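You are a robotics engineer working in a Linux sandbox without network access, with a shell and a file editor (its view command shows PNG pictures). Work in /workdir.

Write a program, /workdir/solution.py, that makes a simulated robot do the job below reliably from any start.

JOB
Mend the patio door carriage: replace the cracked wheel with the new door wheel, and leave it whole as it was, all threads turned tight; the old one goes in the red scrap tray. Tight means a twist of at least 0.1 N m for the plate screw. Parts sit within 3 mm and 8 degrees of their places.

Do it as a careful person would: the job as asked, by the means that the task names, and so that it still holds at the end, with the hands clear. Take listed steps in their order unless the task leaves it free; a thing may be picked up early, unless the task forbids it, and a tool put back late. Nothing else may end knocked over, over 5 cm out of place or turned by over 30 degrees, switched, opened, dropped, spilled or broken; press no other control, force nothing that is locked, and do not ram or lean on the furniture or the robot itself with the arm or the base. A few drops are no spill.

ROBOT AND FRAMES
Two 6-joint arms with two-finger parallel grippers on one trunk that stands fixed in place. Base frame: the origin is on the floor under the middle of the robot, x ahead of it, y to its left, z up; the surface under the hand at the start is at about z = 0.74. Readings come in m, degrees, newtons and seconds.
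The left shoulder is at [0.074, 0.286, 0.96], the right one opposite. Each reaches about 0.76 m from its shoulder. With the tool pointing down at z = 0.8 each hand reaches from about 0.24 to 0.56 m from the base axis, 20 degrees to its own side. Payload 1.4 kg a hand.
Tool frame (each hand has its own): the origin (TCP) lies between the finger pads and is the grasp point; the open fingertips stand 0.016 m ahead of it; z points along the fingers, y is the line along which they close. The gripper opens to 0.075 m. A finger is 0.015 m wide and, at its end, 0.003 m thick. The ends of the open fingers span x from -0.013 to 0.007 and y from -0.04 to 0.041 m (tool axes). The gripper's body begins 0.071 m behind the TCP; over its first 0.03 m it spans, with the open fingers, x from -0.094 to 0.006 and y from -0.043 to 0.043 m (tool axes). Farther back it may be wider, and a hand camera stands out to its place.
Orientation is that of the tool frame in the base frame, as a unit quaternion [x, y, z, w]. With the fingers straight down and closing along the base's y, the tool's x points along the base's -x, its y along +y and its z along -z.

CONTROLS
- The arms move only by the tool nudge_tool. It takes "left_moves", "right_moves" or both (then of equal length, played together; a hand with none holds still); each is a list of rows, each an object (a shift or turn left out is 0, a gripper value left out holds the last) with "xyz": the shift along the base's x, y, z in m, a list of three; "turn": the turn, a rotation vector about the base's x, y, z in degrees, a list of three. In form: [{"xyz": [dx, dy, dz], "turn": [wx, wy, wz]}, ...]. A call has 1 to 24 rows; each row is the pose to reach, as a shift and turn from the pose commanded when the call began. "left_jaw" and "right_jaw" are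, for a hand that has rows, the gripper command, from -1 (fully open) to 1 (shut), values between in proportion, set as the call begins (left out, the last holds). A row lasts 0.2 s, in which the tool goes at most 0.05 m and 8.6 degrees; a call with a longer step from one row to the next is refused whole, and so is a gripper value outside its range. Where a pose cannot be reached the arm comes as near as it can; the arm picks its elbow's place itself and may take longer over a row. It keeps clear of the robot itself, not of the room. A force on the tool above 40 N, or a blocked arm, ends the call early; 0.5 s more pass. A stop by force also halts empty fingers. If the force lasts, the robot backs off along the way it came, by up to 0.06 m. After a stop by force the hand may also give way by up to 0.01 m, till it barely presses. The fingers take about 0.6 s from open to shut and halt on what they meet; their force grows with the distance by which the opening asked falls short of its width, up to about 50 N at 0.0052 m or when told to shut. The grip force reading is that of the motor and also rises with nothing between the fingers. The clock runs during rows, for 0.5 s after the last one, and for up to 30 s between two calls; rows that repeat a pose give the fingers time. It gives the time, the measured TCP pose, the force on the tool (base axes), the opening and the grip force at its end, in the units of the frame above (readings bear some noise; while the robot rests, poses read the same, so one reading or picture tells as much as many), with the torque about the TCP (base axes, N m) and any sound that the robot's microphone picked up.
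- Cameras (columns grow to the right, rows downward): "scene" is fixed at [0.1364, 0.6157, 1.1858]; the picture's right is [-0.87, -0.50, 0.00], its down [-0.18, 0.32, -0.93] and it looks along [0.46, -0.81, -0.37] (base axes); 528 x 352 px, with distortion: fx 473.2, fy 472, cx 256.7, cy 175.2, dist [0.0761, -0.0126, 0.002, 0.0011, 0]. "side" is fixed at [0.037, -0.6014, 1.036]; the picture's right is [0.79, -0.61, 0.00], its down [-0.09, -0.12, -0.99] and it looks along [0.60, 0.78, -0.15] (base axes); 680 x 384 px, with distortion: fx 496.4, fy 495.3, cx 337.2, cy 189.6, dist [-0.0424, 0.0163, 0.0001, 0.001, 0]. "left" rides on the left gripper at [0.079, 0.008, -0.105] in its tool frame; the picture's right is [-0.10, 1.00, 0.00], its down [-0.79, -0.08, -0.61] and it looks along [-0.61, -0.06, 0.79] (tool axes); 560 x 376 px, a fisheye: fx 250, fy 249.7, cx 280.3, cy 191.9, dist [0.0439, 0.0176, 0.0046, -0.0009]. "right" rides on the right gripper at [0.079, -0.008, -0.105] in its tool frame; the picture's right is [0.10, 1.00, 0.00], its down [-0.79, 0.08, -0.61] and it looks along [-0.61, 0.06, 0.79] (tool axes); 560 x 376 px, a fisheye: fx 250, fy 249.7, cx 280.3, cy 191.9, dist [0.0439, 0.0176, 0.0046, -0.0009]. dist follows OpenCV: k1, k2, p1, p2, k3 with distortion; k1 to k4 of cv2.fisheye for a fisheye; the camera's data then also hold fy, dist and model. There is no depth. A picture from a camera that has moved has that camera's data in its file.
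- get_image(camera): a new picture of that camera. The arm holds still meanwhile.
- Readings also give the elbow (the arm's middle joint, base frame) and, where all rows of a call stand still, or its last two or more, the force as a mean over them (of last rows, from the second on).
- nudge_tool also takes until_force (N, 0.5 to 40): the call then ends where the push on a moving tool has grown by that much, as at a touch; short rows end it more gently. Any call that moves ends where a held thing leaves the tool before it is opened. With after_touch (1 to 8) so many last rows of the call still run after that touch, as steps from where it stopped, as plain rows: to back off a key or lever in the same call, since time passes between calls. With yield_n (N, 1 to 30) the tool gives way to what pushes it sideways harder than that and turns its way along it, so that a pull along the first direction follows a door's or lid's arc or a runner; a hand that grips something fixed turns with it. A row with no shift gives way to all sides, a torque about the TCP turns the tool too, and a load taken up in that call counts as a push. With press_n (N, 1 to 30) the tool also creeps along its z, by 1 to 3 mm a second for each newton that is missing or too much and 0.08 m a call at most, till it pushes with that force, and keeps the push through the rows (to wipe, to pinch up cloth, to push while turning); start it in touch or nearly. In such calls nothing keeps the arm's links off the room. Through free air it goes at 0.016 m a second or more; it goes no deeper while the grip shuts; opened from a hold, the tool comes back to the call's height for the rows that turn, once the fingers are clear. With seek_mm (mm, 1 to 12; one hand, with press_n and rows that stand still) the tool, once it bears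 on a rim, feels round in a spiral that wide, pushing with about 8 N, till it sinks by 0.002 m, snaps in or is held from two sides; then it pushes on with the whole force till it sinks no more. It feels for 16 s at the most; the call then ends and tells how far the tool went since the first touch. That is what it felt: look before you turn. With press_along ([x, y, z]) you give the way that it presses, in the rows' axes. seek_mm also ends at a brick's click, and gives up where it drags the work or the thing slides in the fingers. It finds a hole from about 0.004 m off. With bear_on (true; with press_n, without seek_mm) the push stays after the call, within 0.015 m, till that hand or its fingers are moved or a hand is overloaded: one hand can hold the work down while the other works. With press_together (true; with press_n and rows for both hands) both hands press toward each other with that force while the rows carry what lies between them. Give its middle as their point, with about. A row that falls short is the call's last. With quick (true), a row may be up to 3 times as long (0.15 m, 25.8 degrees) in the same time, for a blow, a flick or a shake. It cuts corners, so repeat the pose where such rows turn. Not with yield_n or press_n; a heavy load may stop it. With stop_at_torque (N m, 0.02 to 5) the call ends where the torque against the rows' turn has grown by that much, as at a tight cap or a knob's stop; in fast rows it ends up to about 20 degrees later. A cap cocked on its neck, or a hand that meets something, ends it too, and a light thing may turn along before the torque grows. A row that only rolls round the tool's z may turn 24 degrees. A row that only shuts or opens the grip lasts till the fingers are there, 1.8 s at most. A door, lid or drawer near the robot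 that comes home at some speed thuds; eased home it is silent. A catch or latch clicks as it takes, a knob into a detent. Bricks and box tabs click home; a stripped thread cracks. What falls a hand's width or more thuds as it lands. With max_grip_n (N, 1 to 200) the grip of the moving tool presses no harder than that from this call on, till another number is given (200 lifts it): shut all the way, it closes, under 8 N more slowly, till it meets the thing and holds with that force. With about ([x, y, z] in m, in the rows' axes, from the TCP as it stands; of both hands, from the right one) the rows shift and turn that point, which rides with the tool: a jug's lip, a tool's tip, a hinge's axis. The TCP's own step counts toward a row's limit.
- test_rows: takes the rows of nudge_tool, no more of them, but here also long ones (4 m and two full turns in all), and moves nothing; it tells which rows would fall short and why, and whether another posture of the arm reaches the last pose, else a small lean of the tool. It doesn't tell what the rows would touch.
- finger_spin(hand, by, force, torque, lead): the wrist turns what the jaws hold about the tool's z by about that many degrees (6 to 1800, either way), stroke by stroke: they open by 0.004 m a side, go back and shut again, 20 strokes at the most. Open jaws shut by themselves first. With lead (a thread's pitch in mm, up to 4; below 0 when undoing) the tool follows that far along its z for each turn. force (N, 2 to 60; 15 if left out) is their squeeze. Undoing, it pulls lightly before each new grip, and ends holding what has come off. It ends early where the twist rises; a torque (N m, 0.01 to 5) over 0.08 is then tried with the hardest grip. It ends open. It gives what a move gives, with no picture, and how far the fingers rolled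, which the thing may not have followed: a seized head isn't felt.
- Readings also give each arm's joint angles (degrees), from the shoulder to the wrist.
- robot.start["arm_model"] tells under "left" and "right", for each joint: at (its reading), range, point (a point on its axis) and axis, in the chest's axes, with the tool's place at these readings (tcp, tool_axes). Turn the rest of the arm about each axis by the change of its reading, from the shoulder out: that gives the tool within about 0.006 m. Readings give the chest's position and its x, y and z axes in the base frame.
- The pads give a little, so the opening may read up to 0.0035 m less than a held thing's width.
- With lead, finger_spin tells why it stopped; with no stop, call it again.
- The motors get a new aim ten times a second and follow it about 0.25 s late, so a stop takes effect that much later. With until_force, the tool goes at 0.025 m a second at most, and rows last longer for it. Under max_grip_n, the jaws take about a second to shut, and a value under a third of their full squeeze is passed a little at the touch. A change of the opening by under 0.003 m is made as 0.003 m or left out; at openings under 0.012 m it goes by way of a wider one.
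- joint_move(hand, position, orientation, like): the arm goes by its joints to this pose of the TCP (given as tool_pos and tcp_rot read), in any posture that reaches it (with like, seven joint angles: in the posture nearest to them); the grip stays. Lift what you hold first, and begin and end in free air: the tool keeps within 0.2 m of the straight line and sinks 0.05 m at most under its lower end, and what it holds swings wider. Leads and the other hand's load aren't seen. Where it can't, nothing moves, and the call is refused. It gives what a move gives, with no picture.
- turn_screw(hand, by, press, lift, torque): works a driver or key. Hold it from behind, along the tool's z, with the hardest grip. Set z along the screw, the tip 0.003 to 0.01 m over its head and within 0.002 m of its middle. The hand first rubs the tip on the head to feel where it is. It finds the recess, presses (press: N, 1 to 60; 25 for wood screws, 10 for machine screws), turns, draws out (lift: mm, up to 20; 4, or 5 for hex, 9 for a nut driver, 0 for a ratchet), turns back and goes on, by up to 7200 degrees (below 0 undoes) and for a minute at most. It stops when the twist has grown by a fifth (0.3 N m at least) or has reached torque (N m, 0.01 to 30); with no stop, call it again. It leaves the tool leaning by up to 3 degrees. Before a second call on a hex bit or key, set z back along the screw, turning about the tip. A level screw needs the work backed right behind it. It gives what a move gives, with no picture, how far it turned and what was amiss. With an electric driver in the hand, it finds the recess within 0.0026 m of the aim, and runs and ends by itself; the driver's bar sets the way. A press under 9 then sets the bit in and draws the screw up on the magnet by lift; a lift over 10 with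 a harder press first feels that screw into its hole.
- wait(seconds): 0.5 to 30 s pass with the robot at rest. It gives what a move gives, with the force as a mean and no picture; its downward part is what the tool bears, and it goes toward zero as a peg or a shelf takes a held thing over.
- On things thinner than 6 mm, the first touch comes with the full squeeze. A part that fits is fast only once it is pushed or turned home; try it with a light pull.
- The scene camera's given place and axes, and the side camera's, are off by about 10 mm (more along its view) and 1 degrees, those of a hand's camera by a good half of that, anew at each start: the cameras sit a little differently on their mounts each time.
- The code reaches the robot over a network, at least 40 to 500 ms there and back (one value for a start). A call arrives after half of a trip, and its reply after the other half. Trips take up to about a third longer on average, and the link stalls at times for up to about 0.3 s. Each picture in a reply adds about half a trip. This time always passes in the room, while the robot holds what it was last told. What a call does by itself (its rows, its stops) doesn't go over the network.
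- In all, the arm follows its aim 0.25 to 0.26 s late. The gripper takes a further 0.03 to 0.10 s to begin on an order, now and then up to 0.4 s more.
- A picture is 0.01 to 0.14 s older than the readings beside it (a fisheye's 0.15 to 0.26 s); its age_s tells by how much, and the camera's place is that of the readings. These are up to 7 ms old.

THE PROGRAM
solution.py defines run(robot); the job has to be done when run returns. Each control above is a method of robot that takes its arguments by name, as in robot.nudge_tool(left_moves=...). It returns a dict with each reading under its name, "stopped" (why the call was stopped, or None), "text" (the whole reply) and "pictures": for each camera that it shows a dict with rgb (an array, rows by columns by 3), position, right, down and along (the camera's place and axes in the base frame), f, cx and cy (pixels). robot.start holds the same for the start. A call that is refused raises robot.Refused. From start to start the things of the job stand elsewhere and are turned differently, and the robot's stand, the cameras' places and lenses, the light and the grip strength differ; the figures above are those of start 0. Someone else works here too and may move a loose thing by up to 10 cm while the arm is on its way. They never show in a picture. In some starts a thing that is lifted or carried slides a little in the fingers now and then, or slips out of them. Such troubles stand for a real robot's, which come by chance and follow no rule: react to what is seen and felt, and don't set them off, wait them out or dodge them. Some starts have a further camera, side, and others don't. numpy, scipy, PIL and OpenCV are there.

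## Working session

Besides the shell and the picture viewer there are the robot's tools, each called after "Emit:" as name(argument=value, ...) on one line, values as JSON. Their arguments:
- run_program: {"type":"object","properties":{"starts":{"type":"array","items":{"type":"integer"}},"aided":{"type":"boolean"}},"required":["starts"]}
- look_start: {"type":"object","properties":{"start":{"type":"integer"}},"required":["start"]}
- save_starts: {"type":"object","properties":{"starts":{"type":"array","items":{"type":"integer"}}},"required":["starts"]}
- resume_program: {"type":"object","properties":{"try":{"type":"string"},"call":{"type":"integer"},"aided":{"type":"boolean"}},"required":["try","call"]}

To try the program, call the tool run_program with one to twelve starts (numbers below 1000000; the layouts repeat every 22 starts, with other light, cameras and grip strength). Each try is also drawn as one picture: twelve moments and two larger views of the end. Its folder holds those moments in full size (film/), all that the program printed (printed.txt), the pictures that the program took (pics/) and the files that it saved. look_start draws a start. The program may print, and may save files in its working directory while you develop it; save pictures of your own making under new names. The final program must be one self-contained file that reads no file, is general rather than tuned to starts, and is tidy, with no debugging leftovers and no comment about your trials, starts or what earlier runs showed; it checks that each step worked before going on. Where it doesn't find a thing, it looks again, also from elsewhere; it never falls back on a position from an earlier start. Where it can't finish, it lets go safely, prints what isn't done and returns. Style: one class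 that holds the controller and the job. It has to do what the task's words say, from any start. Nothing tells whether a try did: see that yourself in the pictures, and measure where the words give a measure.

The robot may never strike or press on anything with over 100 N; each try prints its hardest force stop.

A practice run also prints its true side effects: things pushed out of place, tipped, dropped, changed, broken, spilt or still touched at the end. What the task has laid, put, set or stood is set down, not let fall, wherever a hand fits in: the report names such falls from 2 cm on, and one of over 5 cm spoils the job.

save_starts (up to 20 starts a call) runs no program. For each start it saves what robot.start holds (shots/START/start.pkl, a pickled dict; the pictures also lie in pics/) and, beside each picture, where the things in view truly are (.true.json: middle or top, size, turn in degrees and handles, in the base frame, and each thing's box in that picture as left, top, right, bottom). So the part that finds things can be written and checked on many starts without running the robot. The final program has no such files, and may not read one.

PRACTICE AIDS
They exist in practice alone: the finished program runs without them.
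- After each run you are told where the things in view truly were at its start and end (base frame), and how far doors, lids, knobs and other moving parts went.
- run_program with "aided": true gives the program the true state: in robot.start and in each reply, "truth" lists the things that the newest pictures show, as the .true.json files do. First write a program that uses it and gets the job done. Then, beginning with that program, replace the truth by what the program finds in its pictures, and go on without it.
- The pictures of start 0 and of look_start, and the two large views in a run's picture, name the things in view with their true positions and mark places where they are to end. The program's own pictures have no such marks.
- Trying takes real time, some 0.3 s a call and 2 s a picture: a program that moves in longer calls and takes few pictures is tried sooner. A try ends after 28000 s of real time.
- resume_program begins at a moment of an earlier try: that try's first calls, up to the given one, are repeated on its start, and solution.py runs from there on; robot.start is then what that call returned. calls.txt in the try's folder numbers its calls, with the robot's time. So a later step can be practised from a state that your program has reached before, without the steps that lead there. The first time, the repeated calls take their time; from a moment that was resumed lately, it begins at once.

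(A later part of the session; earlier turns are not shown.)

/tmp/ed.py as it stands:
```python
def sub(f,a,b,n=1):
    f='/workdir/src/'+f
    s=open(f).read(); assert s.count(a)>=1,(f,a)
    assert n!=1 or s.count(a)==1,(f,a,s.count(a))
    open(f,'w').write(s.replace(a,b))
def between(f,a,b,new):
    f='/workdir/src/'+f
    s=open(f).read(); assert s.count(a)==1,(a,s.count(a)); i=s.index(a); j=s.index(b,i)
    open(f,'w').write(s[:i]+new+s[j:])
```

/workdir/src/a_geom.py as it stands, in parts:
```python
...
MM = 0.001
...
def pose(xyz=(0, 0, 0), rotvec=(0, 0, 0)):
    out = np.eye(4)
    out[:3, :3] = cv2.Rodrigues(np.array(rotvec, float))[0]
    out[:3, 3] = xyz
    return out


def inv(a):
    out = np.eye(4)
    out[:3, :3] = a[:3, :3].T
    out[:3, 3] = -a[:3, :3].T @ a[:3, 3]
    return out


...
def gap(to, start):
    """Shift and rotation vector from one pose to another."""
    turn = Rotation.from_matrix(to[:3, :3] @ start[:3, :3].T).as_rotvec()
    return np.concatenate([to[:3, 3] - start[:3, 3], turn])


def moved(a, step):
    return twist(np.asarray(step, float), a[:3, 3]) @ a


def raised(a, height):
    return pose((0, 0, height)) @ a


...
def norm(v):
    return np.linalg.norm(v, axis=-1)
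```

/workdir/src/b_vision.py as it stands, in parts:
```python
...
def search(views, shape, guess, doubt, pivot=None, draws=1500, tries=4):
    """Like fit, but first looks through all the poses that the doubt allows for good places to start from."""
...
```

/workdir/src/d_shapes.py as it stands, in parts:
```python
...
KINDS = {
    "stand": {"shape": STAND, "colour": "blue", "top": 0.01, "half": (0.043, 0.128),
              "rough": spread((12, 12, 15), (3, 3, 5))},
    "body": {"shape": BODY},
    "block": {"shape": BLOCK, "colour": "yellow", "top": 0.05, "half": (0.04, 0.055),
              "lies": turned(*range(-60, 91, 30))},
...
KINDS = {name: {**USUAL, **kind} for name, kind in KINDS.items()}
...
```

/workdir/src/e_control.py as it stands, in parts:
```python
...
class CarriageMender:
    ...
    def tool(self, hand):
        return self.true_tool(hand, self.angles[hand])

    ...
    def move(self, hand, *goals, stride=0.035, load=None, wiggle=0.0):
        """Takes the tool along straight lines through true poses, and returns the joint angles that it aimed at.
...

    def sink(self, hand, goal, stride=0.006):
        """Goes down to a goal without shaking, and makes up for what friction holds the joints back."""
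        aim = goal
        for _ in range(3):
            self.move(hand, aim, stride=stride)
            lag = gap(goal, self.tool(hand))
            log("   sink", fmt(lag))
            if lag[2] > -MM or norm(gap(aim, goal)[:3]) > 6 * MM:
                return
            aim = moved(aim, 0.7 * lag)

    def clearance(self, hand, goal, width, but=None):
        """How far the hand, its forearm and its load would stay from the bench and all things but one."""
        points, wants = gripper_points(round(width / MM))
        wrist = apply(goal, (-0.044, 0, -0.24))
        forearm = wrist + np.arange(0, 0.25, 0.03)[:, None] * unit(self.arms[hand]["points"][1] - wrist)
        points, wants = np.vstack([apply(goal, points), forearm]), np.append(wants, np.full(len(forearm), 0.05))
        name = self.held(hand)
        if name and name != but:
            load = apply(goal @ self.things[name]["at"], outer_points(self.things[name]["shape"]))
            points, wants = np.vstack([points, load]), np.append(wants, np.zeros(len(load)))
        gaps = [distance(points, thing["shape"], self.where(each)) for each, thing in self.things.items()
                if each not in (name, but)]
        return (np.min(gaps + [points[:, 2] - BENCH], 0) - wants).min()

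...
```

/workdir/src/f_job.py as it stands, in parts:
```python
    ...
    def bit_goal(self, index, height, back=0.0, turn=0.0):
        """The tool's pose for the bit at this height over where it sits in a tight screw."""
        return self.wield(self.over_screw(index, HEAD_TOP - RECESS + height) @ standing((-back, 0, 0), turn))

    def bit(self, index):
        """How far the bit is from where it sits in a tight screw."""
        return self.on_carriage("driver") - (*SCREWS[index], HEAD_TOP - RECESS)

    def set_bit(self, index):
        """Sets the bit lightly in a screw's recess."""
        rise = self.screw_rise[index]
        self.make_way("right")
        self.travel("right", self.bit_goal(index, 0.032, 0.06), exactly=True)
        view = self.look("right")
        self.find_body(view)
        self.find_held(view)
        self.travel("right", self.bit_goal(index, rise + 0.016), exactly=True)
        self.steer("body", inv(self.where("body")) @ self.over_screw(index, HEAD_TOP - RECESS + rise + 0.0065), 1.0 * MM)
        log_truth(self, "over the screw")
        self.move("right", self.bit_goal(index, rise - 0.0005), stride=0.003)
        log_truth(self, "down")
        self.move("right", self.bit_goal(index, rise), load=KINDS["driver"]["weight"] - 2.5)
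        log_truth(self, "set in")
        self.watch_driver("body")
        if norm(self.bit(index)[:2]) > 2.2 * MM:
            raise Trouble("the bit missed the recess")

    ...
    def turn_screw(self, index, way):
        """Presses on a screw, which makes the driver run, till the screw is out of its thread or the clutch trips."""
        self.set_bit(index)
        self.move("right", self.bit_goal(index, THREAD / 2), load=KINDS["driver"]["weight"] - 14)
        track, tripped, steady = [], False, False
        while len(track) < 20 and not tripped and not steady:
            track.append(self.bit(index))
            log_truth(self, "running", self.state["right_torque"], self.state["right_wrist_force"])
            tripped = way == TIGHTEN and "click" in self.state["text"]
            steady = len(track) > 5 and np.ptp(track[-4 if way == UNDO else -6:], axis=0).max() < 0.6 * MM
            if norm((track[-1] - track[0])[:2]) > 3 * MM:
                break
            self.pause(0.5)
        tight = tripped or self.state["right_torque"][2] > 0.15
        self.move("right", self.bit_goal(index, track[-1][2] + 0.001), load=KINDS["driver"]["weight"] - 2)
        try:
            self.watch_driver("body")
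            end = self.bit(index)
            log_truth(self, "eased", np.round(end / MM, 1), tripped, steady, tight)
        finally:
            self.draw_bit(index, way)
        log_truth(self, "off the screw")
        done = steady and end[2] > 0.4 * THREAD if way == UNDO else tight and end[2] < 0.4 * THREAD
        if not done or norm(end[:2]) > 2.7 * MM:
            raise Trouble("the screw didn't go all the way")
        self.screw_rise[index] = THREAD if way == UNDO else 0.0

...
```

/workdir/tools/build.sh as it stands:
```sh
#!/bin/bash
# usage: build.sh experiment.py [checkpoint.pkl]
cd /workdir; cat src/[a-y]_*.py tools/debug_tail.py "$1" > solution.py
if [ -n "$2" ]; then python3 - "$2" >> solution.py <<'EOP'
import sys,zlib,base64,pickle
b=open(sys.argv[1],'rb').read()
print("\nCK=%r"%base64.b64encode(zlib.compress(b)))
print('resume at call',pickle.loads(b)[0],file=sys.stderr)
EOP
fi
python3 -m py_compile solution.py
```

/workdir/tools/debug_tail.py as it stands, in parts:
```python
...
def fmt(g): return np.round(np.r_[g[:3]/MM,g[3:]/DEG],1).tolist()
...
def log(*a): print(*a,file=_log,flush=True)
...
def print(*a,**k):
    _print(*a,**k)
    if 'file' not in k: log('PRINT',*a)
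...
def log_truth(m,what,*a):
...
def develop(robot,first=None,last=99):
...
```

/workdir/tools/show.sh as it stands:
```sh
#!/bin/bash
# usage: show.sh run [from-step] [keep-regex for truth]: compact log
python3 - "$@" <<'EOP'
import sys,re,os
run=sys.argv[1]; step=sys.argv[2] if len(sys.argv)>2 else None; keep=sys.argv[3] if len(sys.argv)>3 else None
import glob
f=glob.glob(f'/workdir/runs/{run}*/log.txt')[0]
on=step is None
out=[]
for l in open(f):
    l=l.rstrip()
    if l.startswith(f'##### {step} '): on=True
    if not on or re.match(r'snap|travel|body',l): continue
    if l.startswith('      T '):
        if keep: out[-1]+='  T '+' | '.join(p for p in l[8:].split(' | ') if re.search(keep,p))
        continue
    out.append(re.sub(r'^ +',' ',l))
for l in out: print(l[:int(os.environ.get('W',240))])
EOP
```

```bash
cd /workdir && W=250 tools/show.sh 034_start18 9 'plate|screw|shaft' | grep -v "^sight\|^ align\|^ play\|^refine" | head -70
```

```text
##### 9 fit the plate
plan plate ('right', 10)
 sink [-1.5, -1.5, -1.6, -0.1, 0.2, -0.1]
 sink [0.3, -0.3, -0.3, 0.0, 0.0, -0.1]
>> at the plate [-0.3, 0.3, 0.3, -0.0, -0.0, 0.1]  T e plate [-116, 15, 9] 0 | e screw [-114, 110, 8] 0 | e screw [-114, -78, 8] 0 | r shaft [108, -201, 6] 11540.5
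>> lifted plate [-0.0, -0.6, -2.1, 0.0, 0.2, -0.0]  plate@[-114.8, 14.9, 23.4]  T e plate [-115, 15, 32] 0 | e screw [-114, 110, 26] 0 | e screw [-114, -78, 26] 0 | r shaft [108, -201, 6] 11540.5
>> over the pin  plate@[0.1, -0.1, 49.7]  T e plate [0, 0, 59] 0 | e screw [1, 95, 53] 0 | e screw [1, -93, 53] 0 | r shaft [108, -201, 6] 11540.5
>> seeking  plate@[-0.3, -0.3, 41.7]  T e plate [-1, 0, 51] 0 | e screw [0, 94, 46] 0 | e screw [0, -94, 46] 0 | r shaft [108, -201, 6] 11540.5
>> pushed [-0.7, -0.3, -2.3]  plate@[-1.0, -0.4, 38.2]  T e plate [-1, 0, 48] 0 | e screw [0, 94, 46] 0 | e screw [0, -94, 46] 0 | r shaft [108, -201, 6] 11540.5
>> seated plate [-0.5, -0.2, 0.8, -0.1, 0.1, -0.1]  T e plate [-1, 0, 48] 0 | e screw [0, 94, 46] 0 | e screw [0, -94, 46] 0 | r shaft [108, -201, 6] 11540.5
=== checkpoint 10 call 270 clock 619.3 cpu 54
##### 10 tighten the plate's screws
faces [1. 0. 0. 0.]
>> stowed -1  T e plate [-1, 0, 48] 0 | e screw [0, 94, 46] 0 | e screw [0, -94, 46] 0 | r shaft [108, -201, 6] 11540.5
faces [1. 0. 0. 0.]
>> lifted driver  driver@[113.4, -201.8, 89.8]  T e plate [-1, 0, 48] 0 | e screw [0, 94, 46] 0 | e screw [0, -94, 46] 0 | r shaft [111, -201, 88] 11540.5
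bar 0.0 1.0
>> at the bar  driver@[-99.2, 154.3, 139.8]  T e plate [-1, 0, 48] 0 | e screw [0, 94, 46] 0 | e screw [0, -94, 46] 0 | r shaft [-100, 154, 140] 11540.5
>> pinched 0.0518  driver@[-97.0, 154.5, 140.1] heard: click stopped in row 3 (left hand): the held thing left the tool; the commanded pose is now the measured one  T e plate [-1, 0, 48] 0 | e screw [0, 94, 46] 0 | e screw [0, -94, 46] 0 | r shaft [-
bar 1.0 0.0
>> watched  driver@[1.7, -92.1, 67.9]  T e plate [-1, 0, 48] 0 | e screw [0, 94, 46] 0 | e screw [0, -94, 46] 0 | r shaft [1, -92, 69] 11540.5
>> watched  driver@[0.6, -93.0, 59.0]  T e plate [-1, 0, 48] 0 | e screw [0, 94, 46] 0 | e screw [0, -94, 46] 0 | r shaft [0, -93, 59] 11540.5
>> watched  driver@[-0.3, -93.6, 57.7]  T e plate [-1, 0, 48] 0 | e screw [0, 94, 46] 0 | e screw [0, -94, 46] 0 | r shaft [-1, -94, 58] 11540.5
>> over the screw  driver@[-0.3, -93.6, 57.7]  T e plate [-1, 0, 48] 0 | e screw [0, 94, 46] 0 | e screw [0, -94, 46] 0 | r shaft [-1, -94, 58] 11540.5
>> down  driver@[0.8, -93.5, 53.8]  T e plate [-1, 0, 48] 0 | e screw [0, 94, 46] 0 | e screw [0, -94, 46] 0 | r shaft [1, -94, 55] 11540.5
>> set in  driver@[-2.5, -93.9, 51.8]  T e plate [-1, 0, 48] 0 | e screw [0, 94, 46] 0 | e screw [0, -94, 46] 0 | r shaft [-3, -94, 54] 11540.5
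>> watched  driver@[-1.9, -93.6, 53.0]  T e plate [-1, 0, 48] 0 | e screw [0, 94, 46] 0 | e screw [0, -94, 46] 0 | r shaft [-3, -94, 54] 11540.5
>> running [-0.11, -0.02, 0.04] [-0.5, -0.3, 13.3]  driver@[-0.8, -94.8, 49.9]  T e plate [-1, 0, 48] 0 | e screw [0, 94, 46] 0 | e screw [0, -94, 45] 0 | r shaft [0, -96, 53] 11283.2
>> running [0.01, -0.34, 0.02] [2.2, 0.5, 7.2]  driver@[-1.0, -91.3, 48.5]  T e plate [-1, 0, 48] 0 | e screw [0, 94, 46] 0 | e screw [0, -94, 43] 0 | r shaft [1, -92, 51] 10698.0
>> watched  driver@[-2.1, -92.2, 49.9]  T e plate [-1, 0, 48] 0 | e screw [0, 94, 46] 0 | e screw [0, -94, 42] 0 | r shaft [-3, -93, 50] 10405.3
>> eased [-2.1  1.8  2.6] False False False  driver@[-2.1, -92.2, 49.9]  T e plate [-1, 0, 48] 0 | e screw [0, 94, 46] 0 | e screw [0, -94, 42] 0 | r shaft [-3, -93, 50] 10405.3
>> drawn 4 [0.03, 0.0, -0.03] [0.9, 0.0, -2.7]  driver@[0.0, -93.3, 56.7]  T e plate [-1, 0, 48] 0 | e screw [0, 94, 46] 0 | e screw [0, -94, 42] 0 | r shaft [0, -94, 58] 10405.3
>> off the screw  driver@[0.6, -94.3, 75.6]  T e plate [-1, 0, 48] 0 | e screw [0, 94, 46] 0 | e screw [0, -94, 42] 0 | r shaft [0, -96, 77] 10405.3
PRINT Trying again: the screw didn't go all the way.
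>> watched  driver@[0.8, 95.4, 67.4]  T e plate [-1, 0, 48] 0 | e screw [0, 94, 46] 0 | e screw [0, -94, 42] 0 | r shaft [0, 95, 68] 10405.3
>> watched  driver@[-0.3, 94.4, 57.9]  T e plate [-1, 0, 48] 0 | e screw [0, 94, 46] 0 | e screw [0, -94, 42] 0 | r shaft [-1, 94, 58] 10405.3
>> over the screw  driver@[-0.3, 94.4, 57.9]  T e plate [-1, 0, 48] 0 | e screw [0, 94, 46] 0 | e screw [0, -94, 42] 0 | r shaft [-1, 94, 58] 10405.3
>> down  driver@[1.1, 94.5, 53.5]  T e plate [-1, 0, 48] 0 | e screw [0, 94, 46] 0 | e screw [0, -94, 42] 0 | r shaft [1, 95, 55] 10405.3
>> set in  driver@[-1.3, 94.8, 50.8]  T e plate [-1, 0, 48] 0 | e screw [0, 94, 46] 0 | e screw [0, -94, 42] 0 | r shaft [-1, 94, 52] 10405.3
>> watched  driver@[-0.5, 95.0, 51.4]  T e plate [-1, 0, 48] 0 | e screw [0, 94, 46] 0 | e screw [0, -94, 42] 0 | r shaft [-1, 94, 52] 10405.3
>> running [0.14, -0.18, 0.04] [0.1, 0.9, 7.9]  driver@[-2.9, 96.3, 48.6]  T e plate [-1, 0, 48] 0 | e screw [0, 94, 45] 0 | e screw [0, -94, 42] 0 | r shaft [0, 94, 51] 10124.0
>> running [0.19, -0.2, 0.03] [0.8, 1.2, 8.2]  driver@[-3.1, 95.7, 47.8]  T e plate [-1, 0, 48] 0 | e screw [0, 94, 43] 0 | e screw [0, -94, 42] 0 | r shaft [-1, 94, 49] 9651.9
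>> running [0.18, -0.15, 0.01] [0.4, 0.0, 6.9]  driver@[-3.0, 96.0, 46.5]  T e plate [-1, 0, 48] 0 | e screw [0, 94, 42] 0 | e screw [0, -94, 42] 0 | r shaft [-1, 94, 48] 9218.8
>> running [0.22, -0.19, 0.17] [1.3, 1.4, 7.6]  driver@[-2.7, 95.7, 44.7]  T e plate [-1, 0, 48] 0 | e screw [0, 94, 42] 0 | e screw [0, -94, 42] 0 | r shaft [-1, 94, 47] 8888.3
>> running [0.1, -0.19, 0.23] [1.4, 0.8, 8.8]  driver@[-3.0, 95.5, 44.7] heard: click  T e plate [-1, 0, 48] 0 | e screw [-1, 94, 42] 0 | e screw [-1, -94, 42] 0 | r shaft [-1, 94, 46] 8822.2
>> watched  driver@[-0.1, 95.3, 46.1]  T e plate [-1, 0, 48] 0 | e screw [0, 94, 42] 0 | e screw [0, -94, 42] 0 | r shaft [-1, 94, 46] 8822.2
>> eased [-0.1  1.3 -1.2] True False True  driver@[-0.1, 95.3, 46.1]  T e plate [-1, 0, 48] 0 | e screw [0, 94, 42] 0 | e screw [0, -94, 42] 0 | r shaft [-1, 94, 46] 8822.2
>> drawn 4 [-0.01, 0.0, 0.0] [0.6, -0.2, -4.1]  driver@[-0.4, 94.0, 53.7]  T e plate [-1, 0, 48] 0 | e screw [0, 94, 42] 0 | e screw [0, -94, 42] 0 | r shaft [-1, 95, 55] 8822.2
>> off the screw  driver@[-0.4, 93.4, 75.7]  T e plate [-1, 0, 48] 0 | e screw [0, 94, 42] 0 | e screw [0, -94, 42] 0 | r shaft [0, 94, 77] 8822.2
>> watched  driver@[0.7, -93.4, 69.4]  T e plate [-1, 0, 48] 0 | e screw [0, 94, 42] 0 | e screw [0, -94, 42] 0 | r shaft [0, -94, 70] 8822.2
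>> watched  driver@[0.9, -92.7, 59.5]  T e plate [-1, 0, 48] 0 | e screw [0, 94, 42] 0 | e screw [0, -94, 42] 0 | r shaft [0, -93, 60] 8822.2
>> watched  driver@[-0.4, -93.7, 59.4]  T e plate [-1, 0, 48] 0 | e screw [0, 94, 42] 0 | e screw [0, -94, 42] 0 | r shaft [-1, -94, 60] 8822.2
>> over the screw  driver@[-0.4, -93.7, 59.4]  T e plate [-1, 0, 48] 0 | e screw [0, 94, 42] 0 | e screw [0, -94, 42] 0 | r shaft [-1, -94, 60] 8822.2
>> down  driver@[0.8, -94.0, 52.7]  T e plate [-1, 0, 48] 0 | e screw [0, 94, 42] 0 | e screw [0, -94, 42] 0 | r shaft [1, -95, 54] 8822.2
>> set in  driver@[-3.0, -94.4, 49.0]  T e plate [-1, 0, 48] 0 | e screw [0, 94, 42] 0 | e screw [0, -94, 42] 0 | r shaft [-3, -95, 50] 8822.2
>> watched  driver@[-2.4, -94.4, 49.9]  T e plate [-1, 0, 48] 0 | e screw [0, 94, 42] 0 | e screw [0, -94, 42] 0 | r shaft [-3, -95, 50] 8822.2
PRINT Trying again: the bit missed the recess.
>> watched  driver@[1.7, -92.9, 69.6]  T e plate [-1, 0, 48] 0 | e screw [0, 94, 42] 0 | e screw [0, -94, 42] 0 | r shaft [1, -93, 70] 8822.2
>> watched  driver@[0.6, -93.7, 58.1]  T e plate [-1, 0, 48] 0 | e screw [0, 94, 42] 0 | e screw [0, -94, 42] 0 | r shaft [0, -94, 59] 8822.2
>> over the screw  driver@[0.6, -93.7, 58.1]  T e plate [-1, 0, 48] 0 | e screw [0, 94, 42] 0 | e screw [0, -94, 42] 0 | r shaft [0, -94, 59] 8822.2
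>> down  driver@[-0.7, -94.0, 51.6]  T e plate [-1, 0, 48] 0 | e screw [0, 94, 42] 0 | e screw [0, -94, 42] 0 | r shaft [-1, -94, 53] 8822.2
>> set in  driver@[-5.8, -94.2, 48.9]  T e plate [-1, 0, 48] 0 | e screw [0, 94, 42] 0 | e screw [0, -94, 42] 0 | r shaft [-7, -95, 50] 8822.2
>> watched  driver@[-5.9, -94.2, 50.0]  T e plate [-1, 0, 48] 0 | e screw [0, 94, 42] 0 | e screw [0, -94, 42] 0 | r shaft [-7, -95, 50] 8822.2
PRINT Trying again: the bit missed the recess.
>> watched  driver@[0.4, -93.0, 67.6]  T e plate [-1, 0, 48] 0 | e screw [0, 94, 42] 0 | e screw [0, -94, 42] 0 | r shaft [0, -93, 68] 8822.2
>> watched  driver@[0.0, -92.8, 59.7]  T e plate [-1, 0, 48] 0 | e screw [0, 94, 42] 0 | e screw [0, -94, 42] 0 | r shaft [-1, -93, 60] 8822.2
>> watched  driver@[1.1, -93.3, 59.1]  T e plate [-1, 0, 48] 0 | e screw [0, 94, 42] 0 | e screw [0, -94, 42] 0 | r shaft [0, -94, 60] 8822.2
>> watched  driver@[0.6, -93.5, 58.4]  T e plate [-1, 0, 48] 0 | e screw [0, 94, 42] 0 | e screw [0, -94, 42] 0 | r shaft [0, -94, 59] 8822.2
>> over the screw  driver@[0.6, -93.5, 58.4]  T e plate [-1, 0, 48] 0 | e screw [0, 94, 42] 0 | e screw [0, -94, 42] 0 | r shaft [0, -94, 59] 8822.2
>> down  driver@[-0.4, -94.1, 52.5]  T e plate [-1, 0, 48] 0 | e screw [0, 94, 42] 0 | e screw [0, -94, 42] 0 | r shaft [-1, -94, 54] 8822.2
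```

```bash
cd /workdir && cat > tools/bits.py <<'EOF'
import sys,re,glob
for run in sys.argv[1:]:
  for f in sorted(glob.glob(f'/workdir/runs/{run}*/log.txt')):
    L=open(f).read().split('\n'); row=[]; print(f.split('/')[-2])
    for i,l in enumerate(L):
        m=re.match(r'>> (over the screw|down|set in|rubbed|running|eased)',l)
        if l.startswith('PRINT'): print('     ',l)
        if not m: continue
        if m[1]=='running' and row and row[-1].startswith('run'): continue
        t=re.search(r'r shaft \[(.*?)\]',L[i+1]); e=re.search(r'driver@\[(.*?)\]',l)
        f2=lambda s:[float(x) for x in s.split(',')]
        e=f2(e[1]); y0=94 if e[1]>0 else -94
        ts='' if not t else '(%d,%d,%d)'%(f2(t[1])[0],f2(t[1])[1]-y0,f2(t[1])[2])
        if m[1]=='over the screw':
            if row: print('  ',' '.join(row))
            row=['+' if y0>0 else '-']
        row.append(f"{m[1][:3]} {e[0]:.1f},{e[1]-y0:.1f},{e[2]:.1f}{ts}")
    print('  ',' '.join(row))
EOF
python3 tools/bits.py 034 031_start1[0-5] | cut -c1-200
```

```text
034_start12
   - ove -0.4,-0.3,53.0(0,0,54) dow 1.4,0.1,49.6(1,0,50) set -0.5,-0.5,47.0(0,0,48) run -0.4,0.4,45.7(0,0,48) eas -0.4,0.4,49.9(0,0,51)
      PRINT Trying again: the plate slipped out of the fingers.
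      PRINT Trying again: the fingers missed the plate.
      PRINT Trying again: the fingers missed the plate.
      PRINT Trying again: the fingers missed the plate.
      PRINT Trying again: the fingers missed the plate.
      PRINT Trying again: the fingers missed the plate.
      PRINT Trying again: the fingers missed the plate.
      PRINT Trying again: the plate is not where it was.
      PRINT Unfinished: the plate is not where it was
   + ove -0.2,-0.3,52.2(0,-1,53) dow 0.8,0.1,47.7(0,-1,48) set -0.1,1.5,47.5(0,0,48) run -0.8,1.9,45.4(0,0,47) eas 0.0,-0.4,49.8(0,-1,51)
034_start18
   - ove 0.0,1.0,53.8(1,1,55) dow 1.4,0.6,49.6(2,1,51) set -0.8,-0.7,46.1(-1,0,48) run -1.3,0.1,45.3(0,0,48) eas -0.5,-0.3,49.9(0,0,51)
   + ove 0.0,0.8,55.1(0,1,56) dow 0.8,0.0,48.3(1,2,50) set -1.8,-0.3,47.2(-1,0,48) run -2.5,1.6,45.0(0,0,47) eas -0.5,0.1,49.9(0,0,51)
      PRINT Trying again: the screw didn't go all the way.
   - ove -0.3,0.4,57.7(-1,0,58) dow 0.8,0.5,53.8(1,0,55) set -2.5,0.1,51.8(-3,0,54) run -0.8,-0.8,49.9(0,-2,53) eas -2.1,1.8,49.9(-3,1,50)
   + ove -0.3,0.4,57.9(-1,0,58) dow 1.1,0.5,53.5(1,1,55) set -1.3,0.8,50.8(-1,0,52) run -2.9,2.3,48.6(0,0,51) eas -0.1,1.3,46.1(-1,0,46)
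      PRINT Trying again: the bit missed the recess.
   - ove -0.4,0.3,59.4(-1,0,60) dow 0.8,0.0,52.7(1,-1,54) set -3.0,-0.4,49.0(-3,-1,50)
      PRINT Trying again: the bit missed the recess.
   - ove 0.6,0.3,58.1(0,0,59) dow -0.7,0.0,51.6(-1,0,53) set -5.8,-0.2,48.9(-7,-1,50)
      PRINT Trying again: the bit missed the recess.
   - ove 0.6,0.5,58.4(0,0,59) dow -0.4,-0.1,52.5(-1,0,54) set -11.6,-1.4,46.0(-12,-2,47)
      PRINT Trying again: the bit missed the recess.
   - ove 0.2,0.1,59.0(-1,0,59) dow 1.7,-0.2,54.3(1,0,56) set -4.8,-1.0,49.2(-6,-1,50)
      PRINT Trying again: the bit missed the recess.
   - ove -0.4,0.5,57.5(-1,0,58) dow 1.0,-0.7,52.0(0,0,53) set -3.2,-1.0,49.0(-4,-1,50)
      PRINT Trying again: the bit missed the recess.
   - ove 0.1,0.9,56.8(-1,1,57) dow 0.2,0.8,52.3(-1,1,54) set -5.0,0.7,49.0(-6,0,50)
      PRINT Trying again: the bit missed the recess.
      PRINT Unfinished: the bit missed the recess
   - ove -0.1,-0.4,58.9(-1,-1,59) dow 1.7,0.4,52.9(1,0,54) set -4.9,-1.1,49.0(-5,-1,50)
034_start4
   - ove 0.3,0.7,53.5(0,1,55) dow -1.3,0.7,46.8(-1,0,49) set -1.2,0.5,46.2(-1,0,48) run 0.8,0.7,45.2(0,0,47) eas -0.5,-0.3,49.5(0,0,51)
   + ove 0.5,0.8,53.9(1,1,54) dow -0.1,-1.1,47.3(0,0,48) set -0.4,-0.1,46.8(0,0,48) run 1.2,0.4,45.9(0,0,47) eas -0.6,-0.2,50.3(-1,0,51)
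   - ove 0.1,-0.3,56.8(0,0,58) dow 0.3,0.2,52.2(0,0,53) set -0.4,-0.6,50.0(0,0,52) run 0.7,0.0,48.0(0,0,50) eas -0.6,0.0,45.5(0,0,47)
   + ove -0.1,-0.7,58.3(1,0,59) dow -0.3,-0.2,50.9(0,0,52) set -0.4,0.2,50.5(0,0,51) run 0.4,1.3,49.5(0,0,51) eas -0.2,0.0,45.9(0,0,47)
034_start9
   - ove 0.6,0.5,54.6(1,0,55) dow -0.5,0.1,48.2(0,0,48) set -0.2,-0.4,48.1(0,0,48) run -0.5,-1.2,48.9(0,0,48) eas -1.1,-0.1,51.6(0,0,51)
   + ove 0.0,0.2,54.6(0,0,55) dow 0.6,-0.3,48.8(1,1,50) set -0.7,-2.0,47.2(0,0,47) run 0.3,-1.8,49.5(0,0,48) eas 0.1,0.8,50.2(0,0,51)
   - ove 0.4,-0.2,57.0(1,0,58) dow 0.5,-0.3,53.5(2,0,54) set -1.0,-0.5,50.8(0,0,52) run -1.7,-1.5,50.6(0,0,51) eas -1.1,-0.6,45.1(0,0,47)
   + ove -0.0,0.5,57.6(0,1,58) dow 0.7,0.6,54.5(2,2,55) set -1.1,-1.4,51.2(0,0,52) run -1.0,-2.3,51.6(0,0,50) eas 0.4,-0.1,46.2(0,0,47)
031_start10
   - ove 0.3,0.2,53.0(1,0,54) dow 0.2,0.0,47.5(1,0,48) set 0.4,0.0,46.4(0,0,47) run -1.0,-1.6,43.5(0,0,47) eas -0.1,0.2,49.7(0,0,51)
      PRINT Trying again: the driver doesn't go into its hole.
      PRINT Trying again: the driver doesn't go into its hole.
      PRINT Trying again: there is no room to grip the new wheel.
      PRINT Trying again: the arm stopped early: stopped in row 7 (right hand): the arm was blocked (hand on something outside); the commanded pose is now the measured one.
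   + ove 0.5,0.5,54.1(1,0,55) dow 0.1,0.3,48.0(1,0,48) set 0.2,0.1,46.9(0,0,47) run -1.8,0.7,45.2(0,0,48) eas -0.2,0.3,49.6(0,0,51)
   - ove 0.0,0.1,57.0(0,0,58) dow -0.0,0.1,51.5(0,0,52) set -1.1,-0.2,51.0(-1,0,52) run -1.8,-1.6,48.2(0,0,51) eas -0.3,-0.1,45.7(0,0,47)
   + ove -0.1,-0.4,56.3(1,0,57) dow -0.2,-0.3,51.1(1,0,52) set -0.2,0.0,50.6(0,0,51) run -1.1,-1.1,48.3(0,0,51) eas 0.4,-0.5,45.9(0,0,47)
031_start11
   - ove -0.0,0.5,54.0(1,1,54) dow 0.4,0.2,49.6(2,0,51) set -1.4,1.0,46.1(0,0,48) run -1.7,1.1,45.5(0,0,48) eas -0.5,-0.1,50.2(0,0,51)
      PRINT Trying again: the new wheel is not where it was.
   + ove 0.7,-0.1,53.6(1,0,55) dow 0.1,0.1,46.6(0,0,48) set 0.2,0.4,46.6(0,0,48) run -0.3,0.8,46.2(0,0,48) eas -0.1,-0.3,50.0(0,-1,51)
   - ove -0.1,0.6,57.3(0,1,58) dow 0.9,0.6,52.6(2,1,54) set -0.4,0.7,50.1(0,0,51) run -0.5,1.6,48.3(0,0,50) eas -0.5,0.1,45.9(0,0,47)
      PRINT Trying again: the driver doesn't go into its hole.
      PRINT Trying again: the driver doesn't go into its hole.
   + ove -0.2,-0.5,58.6(0,-1,60) dow 0.0,0.3,51.7(1,0,53) set -0.0,1.6,50.8(0,0,51) run -1.4,3.2,49.0(0,0,50) eas 0.2,0.9,45.8(0,0,47)
031_start12
      PRINT Unfinished: the driver is out of reach
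   
031_start13
   - ove 0.2,0.2,54.3(1,0,55) dow 0.0,0.7,48.0(1,0,48) set -0.6,0.5,46.8(0,0,47) run -0.3,1.0,46.6(0,0,48) eas -0.1,-0.5,49.7(0,0,51)
   + ove -0.7,0.3,53.8(0,1,54) dow -0.2,-0.3,47.9(0,1,48) set -0.2,-1.1,46.6(0,0,47) run -0.7,0.9,46.1(0,0,47) eas -0.6,-0.8,50.1(0,0,51)
   - ove 0.1,-0.6,57.9(1,-1,58) dow -0.1,0.2,53.5(1,0,54) set -0.9,0.0,51.7(0,0,52) run 0.5,0.0,50.0(0,0,51) eas -0.4,-0.3,45.6(0,0,47)
   + ove 0.2,0.5,58.9(1,1,59) dow -0.4,0.8,52.0(0,0,52) set 0.2,0.1,51.7(0,0,52) run 1.0,0.7,50.6(0,0,51) eas 0.6,-0.6,45.7(0,0,47)
031_start14
   - ove -0.5,-0.3,53.0(0,0,53) dow -0.0,-0.3,49.3(1,0,50) set -0.7,0.5,47.5(0,0,48) run -0.9,0.0,45.6(0,0,48) eas -0.4,-0.1,49.6(0,0,51)
   + ove 0.3,0.7,53.9(1,0,54) dow -0.5,0.5,47.6(0,0,48) set -1.2,1.1,46.8(0,0,48) run -0.2,1.0,44.9(0,0,47) eas 0.0,-0.4,49.7(0,0,51)
   - ove -0.0,0.3,57.6(1,0,58) dow 1.7,0.4,53.7(3,1,54) set 1.2,1.1,52.8(3,1,53) run -0.9,1.2,49.5(0,0,51) eas -1.0,-0.4,45.8(0,0,47)
   + ove -0.1,-0.3,58.9(1,0,59) dow 1.2,1.3,52.7(2,1,53) set 1.7,1.3,52.5(2,1,53) run -1.5,1.4,49.2(0,0,50) eas 0.3,-0.2,45.9(0,0,47)
031_start15
   - ove 0.7,0.0,53.9(1,0,55) dow 0.4,-0.1,48.6(1,0,50) set -0.8,0.3,47.2(0,0,48) run -1.6,0.7,44.0(0,0,47) eas 0.2,0.1,49.6(0,0,51)
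   + ove 0.7,0.2,53.0(1,0,54) dow 0.8,0.6,50.3(2,0,52) set -1.0,-0.7,47.8(0,-2,49) run -1.1,2.3,45.6(0,0,47) eas -0.7,0.6,49.9(-1,0,51)
   - ove -0.2,-0.3,58.0(0,0,59) dow 1.4,0.0,53.8(2,1,55) set -0.6,-0.5,50.9(-1,0,52) run -0.2,0.6,49.0(0,0,51) eas -0.1,0.1,45.7(0,0,47)
   + ove -0.5,0.0,58.0(1,-1,59) dow 1.5,2.2,55.3(3,2,56) set -0.5,0.7,50.8(0,0,52) run -0.8,2.1,49.1(0,0,51) eas -0.2,1.4,46.0(0,0,47)
```

```bash
cd /workdir && for f in runs/0{2,3}*/log.txt; do if grep -q "slipped\|thud" $f; then echo "== $f"; grep -n "slipped\|thud\|^#####" $f | grep -B1 "slipped\|thud" | cut -c1-220; fi; done
```

```text
== runs/026_start3/log.txt
419:##### 8 fit the new wheel
460:PRINT Trying again: the new wheel slipped out of the fingers.
554:PRINT Trying again: the new wheel slipped out of the fingers.
== runs/028_start3/log.txt
878:##### 10 fit the plate
901:PRINT Trying again: the plate slipped out of the fingers.
== runs/028_start4/log.txt
124:##### 2 undo the plate's screws
126:      play 42 right 24 [-13.7, 87.3, 48.7, 8.9, -0.5, 6.7] [-1.8, 1.2, -1.1] 0.0 stopped in row 8 (right hand): the held thing left the tool; the commanded pose is now the measured one  heard: thud stopped in row 8 (
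128:PRINT Trying again: the driver slipped out of the fingers.
== runs/031_start20/log.txt
661:##### 9 fit the spacer
764:PRINT Trying again: the spacer slipped out of the fingers.
== runs/034_start12/log.txt
396:##### 4 take the plate off
424:      play 140 right 18 [19.7, 4.8, 24.8, 0.8, -0.6, 0.3] [1.5, 0.3, 0.0] 0.0186 stopped in row 5 (right hand): the held thing left the tool; the commanded pose is now the measured one  heard: thud stopped in row 5 (
426:PRINT Trying again: the plate slipped out of the fingers.
```

```bash
cd /workdir && sed -n 885,912p runs/028_start3/log.txt | cut -c1-260; echo ......; sed -n 735,770p runs/031_start20/log.txt | cut -c1-260; echo .....;  sed -n 448,462p runs/026_start3/log.txt | cut -c1-260
```

```text
sight right plate 0.91 247 [-0.0, 0.1, -0.2, -0.0, -0.1, 0.1] 0.2
travel right [ 0.3575 -0.1197  0.7887] lift 0 least 40
      play 322 right 14 [-0.2, 0.1, 0.3, -0.0, 0.0, 0.2] [0.7, 0.2, 0.2] 0.0672   
snap right v_323
sight right stand 0.72 233 [-0.2, -0.1, 0.2, -0.0, -0.1, -0.0] 0.5
sight right plate 0.88 233 [-0.0, 0.0, 0.0, 0.0, -0.0, -0.0] 0.0
   align [-0.2  0.3  2.4]
      play 324 right 7 [1.3, 0.5, 3.3, 0.2, -0.3, 0.1] [-0.4, -0.1, 0.6] 0.0672   
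   sink [-1.3, -0.5, -3.3, -0.2, 0.3, -0.1]
      play 325 right 2 [0.7, 0.3, 2.5, 0.3, -0.3, 0.2] [0.7, 0.0, 0.2] 0.0672   
   sink [0.3, 0.0, -0.2, -0.1, 0.1, -0.1]
>> at the plate [-0.3, -0.0, 0.2, 0.1, -0.1, 0.1]  
      T r wheel [-6, 40, 24] 0 | er ring [-6, 40, 35] 0 | r wheel [-6, -40, 24] 0 | er ring [-6, -40, 35] 0 | e plate [-125, -11, 9] 0 | e screw [-124, 84, 8] 0 | e screw [-123, -104, 8] 0 | d wheel [17, 239, 12] 0 | ge body [0, 0, 27] 0 | ap tray [19, 237, 14
      play 326 right 7 [-0.0, 0.1, 1.2, 0.2, -0.1, -0.0] [0.1, 0.6, 1.8] 0.0517  {'max_grip_n': 40, 'right_jaw': 1.0} 
      play 327 right 8 [2.0, 2.5, 3.1, 0.4, -0.5, 0.1] [-0.3, -1.3, -0.4] 0.0235 stopped in row 8 (right hand): the held thing left the tool; the commanded pose is now the measured one  stopped in row 8 (right hand): the held thing left the tool; the commanded
      play 328 right 3 [0.1, 0.0, -0.8, 0.1, 0.1, -0.3] [0.5, 0.0, 0.0] 0.0653  {'max_grip_n': 200, 'right_jaw': -0.7333333333333334} 
PRINT Trying again: the plate slipped out of the fingers.
      play 329 right 7 [-1.2, -0.8, -4.3, -0.3, 0.5, -0.0] [1.0, -0.6, -0.6] 0.0653   
travel right [ 0.36 -0.13  1.04] lift 0 least 176
      play 330 right 13 [0.1, 0.3, -1.1, 0.0, 0.8, -0.2] [0.4, 0.9, 1.3] 0.0653   
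snap right v_331
sight right stand 0.82 716 [0.1, 0.0, 0.2, -0.0, -0.0, 0.1] 0.2
spot plate 0.91 85 0.74 [ 0.3603 -0.12    0.7401] 1
spot plate 0.42 49 0.21 [ 0.3597 -0.0841  0.7399] 1
spot plate 0.66 59 0.43 [ 0.3605 -0.1349  0.7406] 1
plan plate ('right', 0.17453292519943295)
      play 332 right 3 [-0.0, 0.3, -1.1, -0.0, 0.9, -0.1] [1.1, 0.3, 1.0] 0.0653  {'max_grip_n': 200, 'right_jaw': -0.7866666666666668} 
travel right [ 0.3583 -0.12    0.8147] lift 0 least 174
......
snap right v_278
sight right stand 0.67 260 [0.8, 0.8, -0.5, 0.1, -0.1, 0.0] 1.7
sight right spacer 0.83 40 [0.4, 0.1, -0.2, -0.0, -0.1, -0.0] 0.1
travel right [0.3779 0.1369 0.7819] lift 0 least 45
      play 279 right 14 [1.2, 1.0, 2.0, 0.1, -0.1, 0.0] [-0.6, -1.5, -0.8] 0.0389   
snap right v_280
sight right stand 0.63 214 [0.2, 0.6, -0.3, 0.0, -0.1, 0.0] 1.8
sight right spacer 0.72 35 [-0.1, 0.3, -0.1, -0.0, -0.0, -0.0] 0.0
   align [2.6 1.4 4.2]
      play 281 right 13 [-1.1, -1.2, -3.1, -0.2, 0.1, -0.0] [1.4, 1.6, -1.3] 0.0389   
   align [-1.1 -1.3 -3.1]
      play 282 right 13 [0.6, 0.1, 0.4, 0.1, -0.0, 0.0] [-1.1, -0.7, 0.0] 0.0389   
   align [0.6 0.1 0.4]
      play 283 right 6 [0.8, 1.6, 5.9, 0.6, -0.4, 0.1] [-0.2, 1.3, 1.5] 0.0389   
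   sink [-0.7, -1.6, -5.9, -0.6, 0.4, -0.1]
      play 284 right 2 [0.7, 0.6, 4.3, 0.5, -0.3, 0.1] [1.5, 2.4, 0.3] 0.0389   
   sink [-0.2, 0.5, -0.2, -0.1, 0.0, -0.0]
>> at the spacer [0.2, -0.5, 0.2, 0.1, -0.0, 0.0]  
      T r wheel [-6, 40, 24] 0 | er ring [-106, 132, 3] 0 | r wheel [-6, -40, 24] 0 | e plate [-122, -27, 9] 0 | e screw [-121, 67, 8] 0 | e screw [-121, -121, 8] 0 | d wheel [118, 65, 12] 0 | ge body [0, 0, 27] 0 | ap tray [116, 66, 14] 0 | l block [69, -268,
      play 285 right 7 [0.5, 1.6, 3.0, 0.5, -0.3, 0.1] [-0.9, 0.9, 0.8] 0.0223  {'max_grip_n': 20, 'right_jaw': 1.0} 
      play 286 right 7 [-0.3, 0.1, -2.7, -0.4, 0.4, 0.0] [-0.2, -0.7, -0.3] 0.0223   
>> lifted spacer [-0.2, 0.1, -2.7, -0.4, 0.4, 0.0]  spacer@[-106.7, 131.8, 23.4] 
      T r wheel [-6, 40, 24] 0 | er ring [-106, 132, 26] 0 | r wheel [-6, -40, 24] 0 | e plate [-122, -27, 9] 0 | e screw [-121, 67, 8] 0 | e screw [-121, -121, 8] 0 | d wheel [118, 65, 12] 0 | ge body [0, 0, 27] 0 | ap tray [116, 66, 14] 0 | l block [69, -268
snap right v_287
sight right stand 0.65 220 [0.5, 0.1, 0.2, -0.0, -0.1, 0.0] 1.5
refine spacer 1 0.66 19 [-0.2, 0.0, -1.6, 1.5, -1.1, -0.0] 5
travel right [0.475  0.0441 0.8254] lift 0 least 24
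      play 288 right 23 [-81.4, 73.9, 1.3, 1.6, -1.3, 28.9] [-0.8, -1.1, -1.2] 0.0 stopped in row 4 (right hand): the held thing left the tool; the commanded pose is now the measured one  stopped in row 4 (right hand): the held thing left the tool; the command
      play 289 right 3 [-0.3, 0.8, 1.3, 0.2, -0.1, -0.0] [-0.2, -0.7, -0.5] 0.0371  {'max_grip_n': 200, 'right_jaw': 0.013333333333333308} 
PRINT Trying again: the spacer slipped out of the fingers.
travel right [ 0.36 -0.13  1.04] lift 0 least 145
      play 290 right 19 [1.3, -0.7, -0.4, 0.0, -0.1, 0.4] [-0.3, -1.0, -0.3] 0.0371   
snap right v_291
sight right stand 0.78 672 [1.0, -2.0, -0.3, -0.2, -0.0, -0.1] 2.5
spot spacer 0.87 43 0.6 [0.3733 0.1228 0.7399] 0
spot spacer 0.0 0 0.0 [ 0.56 -0.08  0.74] 0
.....
>> at the new wheel [0.3, 0.4, 0.3, 0.1, -0.2, -0.0]  
      T r wheel [92, 100, 8] 0 | er ring [-98, 147, 3] 0 | r wheel [-6, -40, 24] 0 | er ring [-6, -40, 35] 0 | e plate [-124, -11, 9] 0 | e screw [-123, 83, 8] 0 | e screw [-123, -104, 8] 0 | d wheel [20, 237, 12] 0 | ge body [0, 0, 27] 0 | ap tray [19, 236, 1
      play 178 right 7 [1.9, 1.5, 5.3, 0.3, -0.8, 0.0] [0.0, 0.1, 0.6] 0.0415  {'max_grip_n': 25, 'right_jaw': 1.0} 
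      play 179 right 8 [-2.2, -0.9, -8.4, -0.6, 0.8, 0.1] [1.1, -0.6, -1.9] 0.0415   
>> lifted new wheel [-2.1, -1.0, -8.4, -0.6, 0.8, 0.1]  new wheel@[88.9, 97.9, 16.3] 
      T r wheel [89, 99, 24] 1 | er ring [-98, 147, 3] 0 | r wheel [-6, -40, 24] 0 | er ring [-6, -40, 35] 0 | e plate [-124, -11, 9] 0 | e screw [-123, 83, 8] 0 | e screw [-123, -104, 8] 0 | d wheel [20, 237, 12] 0 | ge body [0, 0, 27] 0 | ap tray [19, 236, 1
snap right v_180
sight right stand 0.67 160 [0.2, -0.0, 0.4, -0.0, 0.1, 0.0] 1.8
refine new wheel 0.6 35 [-0.6, -0.5, -0.2, 0.5, -0.8, -0.0] 5
travel right [0.3171 0.0761 0.7999] lift 0.02 least 23
      play 181 right 24 [219.0, -81.7, 18.2, -0.3, 0.1, -22.8] [-3.9, -2.5, -0.1] 0.0053 stopped in row 4 (right hand): the held thing left the tool; the commanded pose is now the measured one  stopped in row 4 (right hand): the held thing left the tool; the c
      play 182 right 3 [0.7, -0.3, 0.7, 0.3, -0.1, -0.0] [-0.8, -0.3, 0.2] 0.0571  {'max_grip_n': 200, 'right_jaw': -0.52} 
PRINT Trying again: the new wheel slipped out of the fingers.
      play 183 right 8 [-0.6, -0.3, -5.8, -0.1, 0.1, 0.1] [0.7, -0.4, -0.2] 0.0571   
travel right [ 0.36 -0.13  1.04] lift 0 least 209
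```

```bash
cd /workdir && python3 - <<'EOF'
exec(open('tools/ed.py').read())
between('e_control.py','    def sink(self','    def clearance(self','''    def sink(self, hand, goal, stride=0.006, point=(0, 0, 0)):
        """Goes down to a goal without shaking, and makes up for what friction holds a point of the tool back."""
        aim, offset = goal, pose(point)
        for _ in range(3):
            self.move(hand, aim, stride=stride)
            lag = gap(goal @ offset, self.tool(hand) @ offset)
            log("   sink", fmt(lag))
            if lag[2] > -MM or norm(gap(aim @ offset, goal @ offset)[:3]) > 6 * MM:
                break
            aim = moved(aim @ offset, 0.7 * lag) @ inv(offset)
        return aim

''')
sub('f_job.py','''        self.move("right", self.bit_goal(index, rise - 0.0005), stride=0.003)
        log_truth(self, "down")
        self.move("right", self.bit_goal(index, rise), load=KINDS["driver"]["weight"] - 2.5)
''','''        aim = self.sink("right", self.bit_goal(index, rise + 0.001), 0.003, self.things["driver"]["at"][:3, 3])
        log_truth(self, "down")
        self.move("right", raised(aim, -0.002 - rise / 2), stride=0.003)
        log_truth(self, "rubbed")
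        self.move("right", self.bit_goal(index, self.bit(index)[2]), load=KINDS["driver"]["weight"] - 2.5)
''')
sub('f_job.py','if norm((track[-1] - track[0])[:2]) > 3 * MM:','if norm((track[-1] - track[0])[:2]) > 5 * MM:')
sub('f_job.py','norm(end[:2]) > 2.7 * MM','norm(end[:2]) > 3 * MM')
EOF
cat tools/ed.py; grep -n "def sink" -A14 src/e_control.py; ls runs/034_start18/ck*; cat > exp/e15.py <<'EOF'
def run(robot):
    develop(robot,None,11)
EOF
tools/build.sh exp/e15.py runs/034_start18/ck_10.pkl
```

```text
def sub(f,a,b,n=1):
    f='/workdir/src/'+f
    s=open(f).read(); assert s.count(a)>=1,(f,a)
    assert n!=1 or s.count(a)==1,(f,a,s.count(a))
    open(f,'w').write(s.replace(a,b))
def between(f,a,b,new):
    f='/workdir/src/'+f
    s=open(f).read(); assert s.count(a)==1,(a,s.count(a)); i=s.index(a); j=s.index(b,i)
    open(f,'w').write(s[:i]+new+s[j:])
461:    def sink(self, hand, goal, stride=0.006, point=(0, 0, 0)):
462-        """Goes down to a goal without shaking, and makes up for what friction holds a point of the tool back."""
463-        aim, offset = goal, pose(point)
464-        for _ in range(3):
465-            self.move(hand, aim, stride=stride)
466-            lag = gap(goal @ offset, self.tool(hand) @ offset)
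467-            log("   sink", fmt(lag))
468-            if lag[2] > -MM or norm(gap(aim @ offset, goal @ offset)[:3]) > 6 * MM:
469-                break
470-            aim = moved(aim @ offset, 0.7 * lag) @ inv(offset)
471-        return aim
472-
473-    def clearance(self, hand, goal, width, but=None):
474-        """How far the hand, its forearm and its load would stay from the bench and all things but one."""
475-        points, wants = gripper_points(round(width / MM))
runs/034_start18/ck_01.pkl
runs/034_start18/ck_02.pkl
runs/034_start18/ck_03.pkl
runs/034_start18/ck_04.pkl
runs/034_start18/ck_05.pkl
runs/034_start18/ck_06.pkl
runs/034_start18/ck_07.pkl
runs/034_start18/ck_08.pkl
runs/034_start18/ck_09.pkl
runs/034_start18/ck_10.pklresume at call 270
```

Emit:
resume_program(try="runs/034_start18", call=270, aided=true)

```text
start 18: the program ran to its end; ended at 792 s after 82 calls; force stops 0; side effects: bog block power is still touched; picture: runs/035_start18/film.png
truly, at the start (base frame, m): door wheel middle [0.374, -0.301, 0.748], turned 32.0 degrees; door wheel middle [0.484, -0.19, 0.764], turned -90.0 degrees; side plate middle [0.49, -0.15, 0.788], turned -90.0 degrees; plate screw middle [0.49, -0.056, 0.782], turned -90.0 degrees; plate screw middle [0.49, -0.244, 0.782], turned -90.0 degrees; cracked wheel middle [0.484, -0.11, 0.764], turned -90.0 degrees; red scrap tray top [0.621, -0.002, 0.744], turned -3.0 degrees; electric cross screwdriver middle [0.597, -0.351, 0.899], turned -83.0 degrees; carriage body middle [0.49, -0.15, 0.767], turned -90.0 degrees; way bar (green end pushed in: it drives in; red: o middle [0.593, -0.352, 0.848], slid to 0.005 (shut -0.005, open 0.005); electric cross screwdriver shaft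 middle [0.598, -0.351, 0.795], turned to -0.0 degrees (shut 0.0, open 360.0); tool block middle [0.598, -0.351, 0.775], turned -83.0 degrees; scrap tray middle [0.621, -0.002, 0.754], turned -93.0 degrees
truly, at the end (base frame, m): door wheel middle [0.484, -0.109, 0.764], turned 40.0 degrees; door wheel middle [0.484, -0.19, 0.764], turned -90.0 degrees; side plate middle [0.489, -0.15, 0.788], turned -90.0 degrees; plate screw middle [0.49, -0.056, 0.782], turned 32.0 degrees; plate screw middle [0.49, -0.244, 0.782], turned -36.0 degrees; cracked wheel middle [0.62, -0.002, 0.752], turned -77.0 degrees; red scrap tray top [0.621, -0.002, 0.744], turned -3.0 degrees; electric cross screwdriver middle [0.493, -0.057, 0.973], turned -67.0 degrees; way bar (green end pushed in: it drives in; red: o middle [0.488, -0.058, 0.922], slid to 0.005 (shut -0.005, open 0.005); electric cross screwdriver shaft middle [0.492, -0.056, 0.869], turned to 8371.2 degrees (shut 0.0, open 360.0); scrap tray middle [0.621, -0.002, 0.754], turned -93.0 degrees; carriage body middle [0.49, -0.15, 0.767], turned -90.0 degrees; leaflet middle [0.806, -0.099, 0.873], turned -92.0 degrees; tool block middle [0.599, -0.351, 0.775], turned -83.0 degrees
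truly, parts that move: way bar (green end pushed in: it drives in; red: o slides from -5 (shut) to 5 (open) mm: 5 at the start, -5 to 5 on the way, 5 at the end; electric cross screwdriver shaft turns from 0 (shut) to 360 (open) degrees: -0 at the start, -0 to 11540.5 on the way, 8371.2 at the end
```

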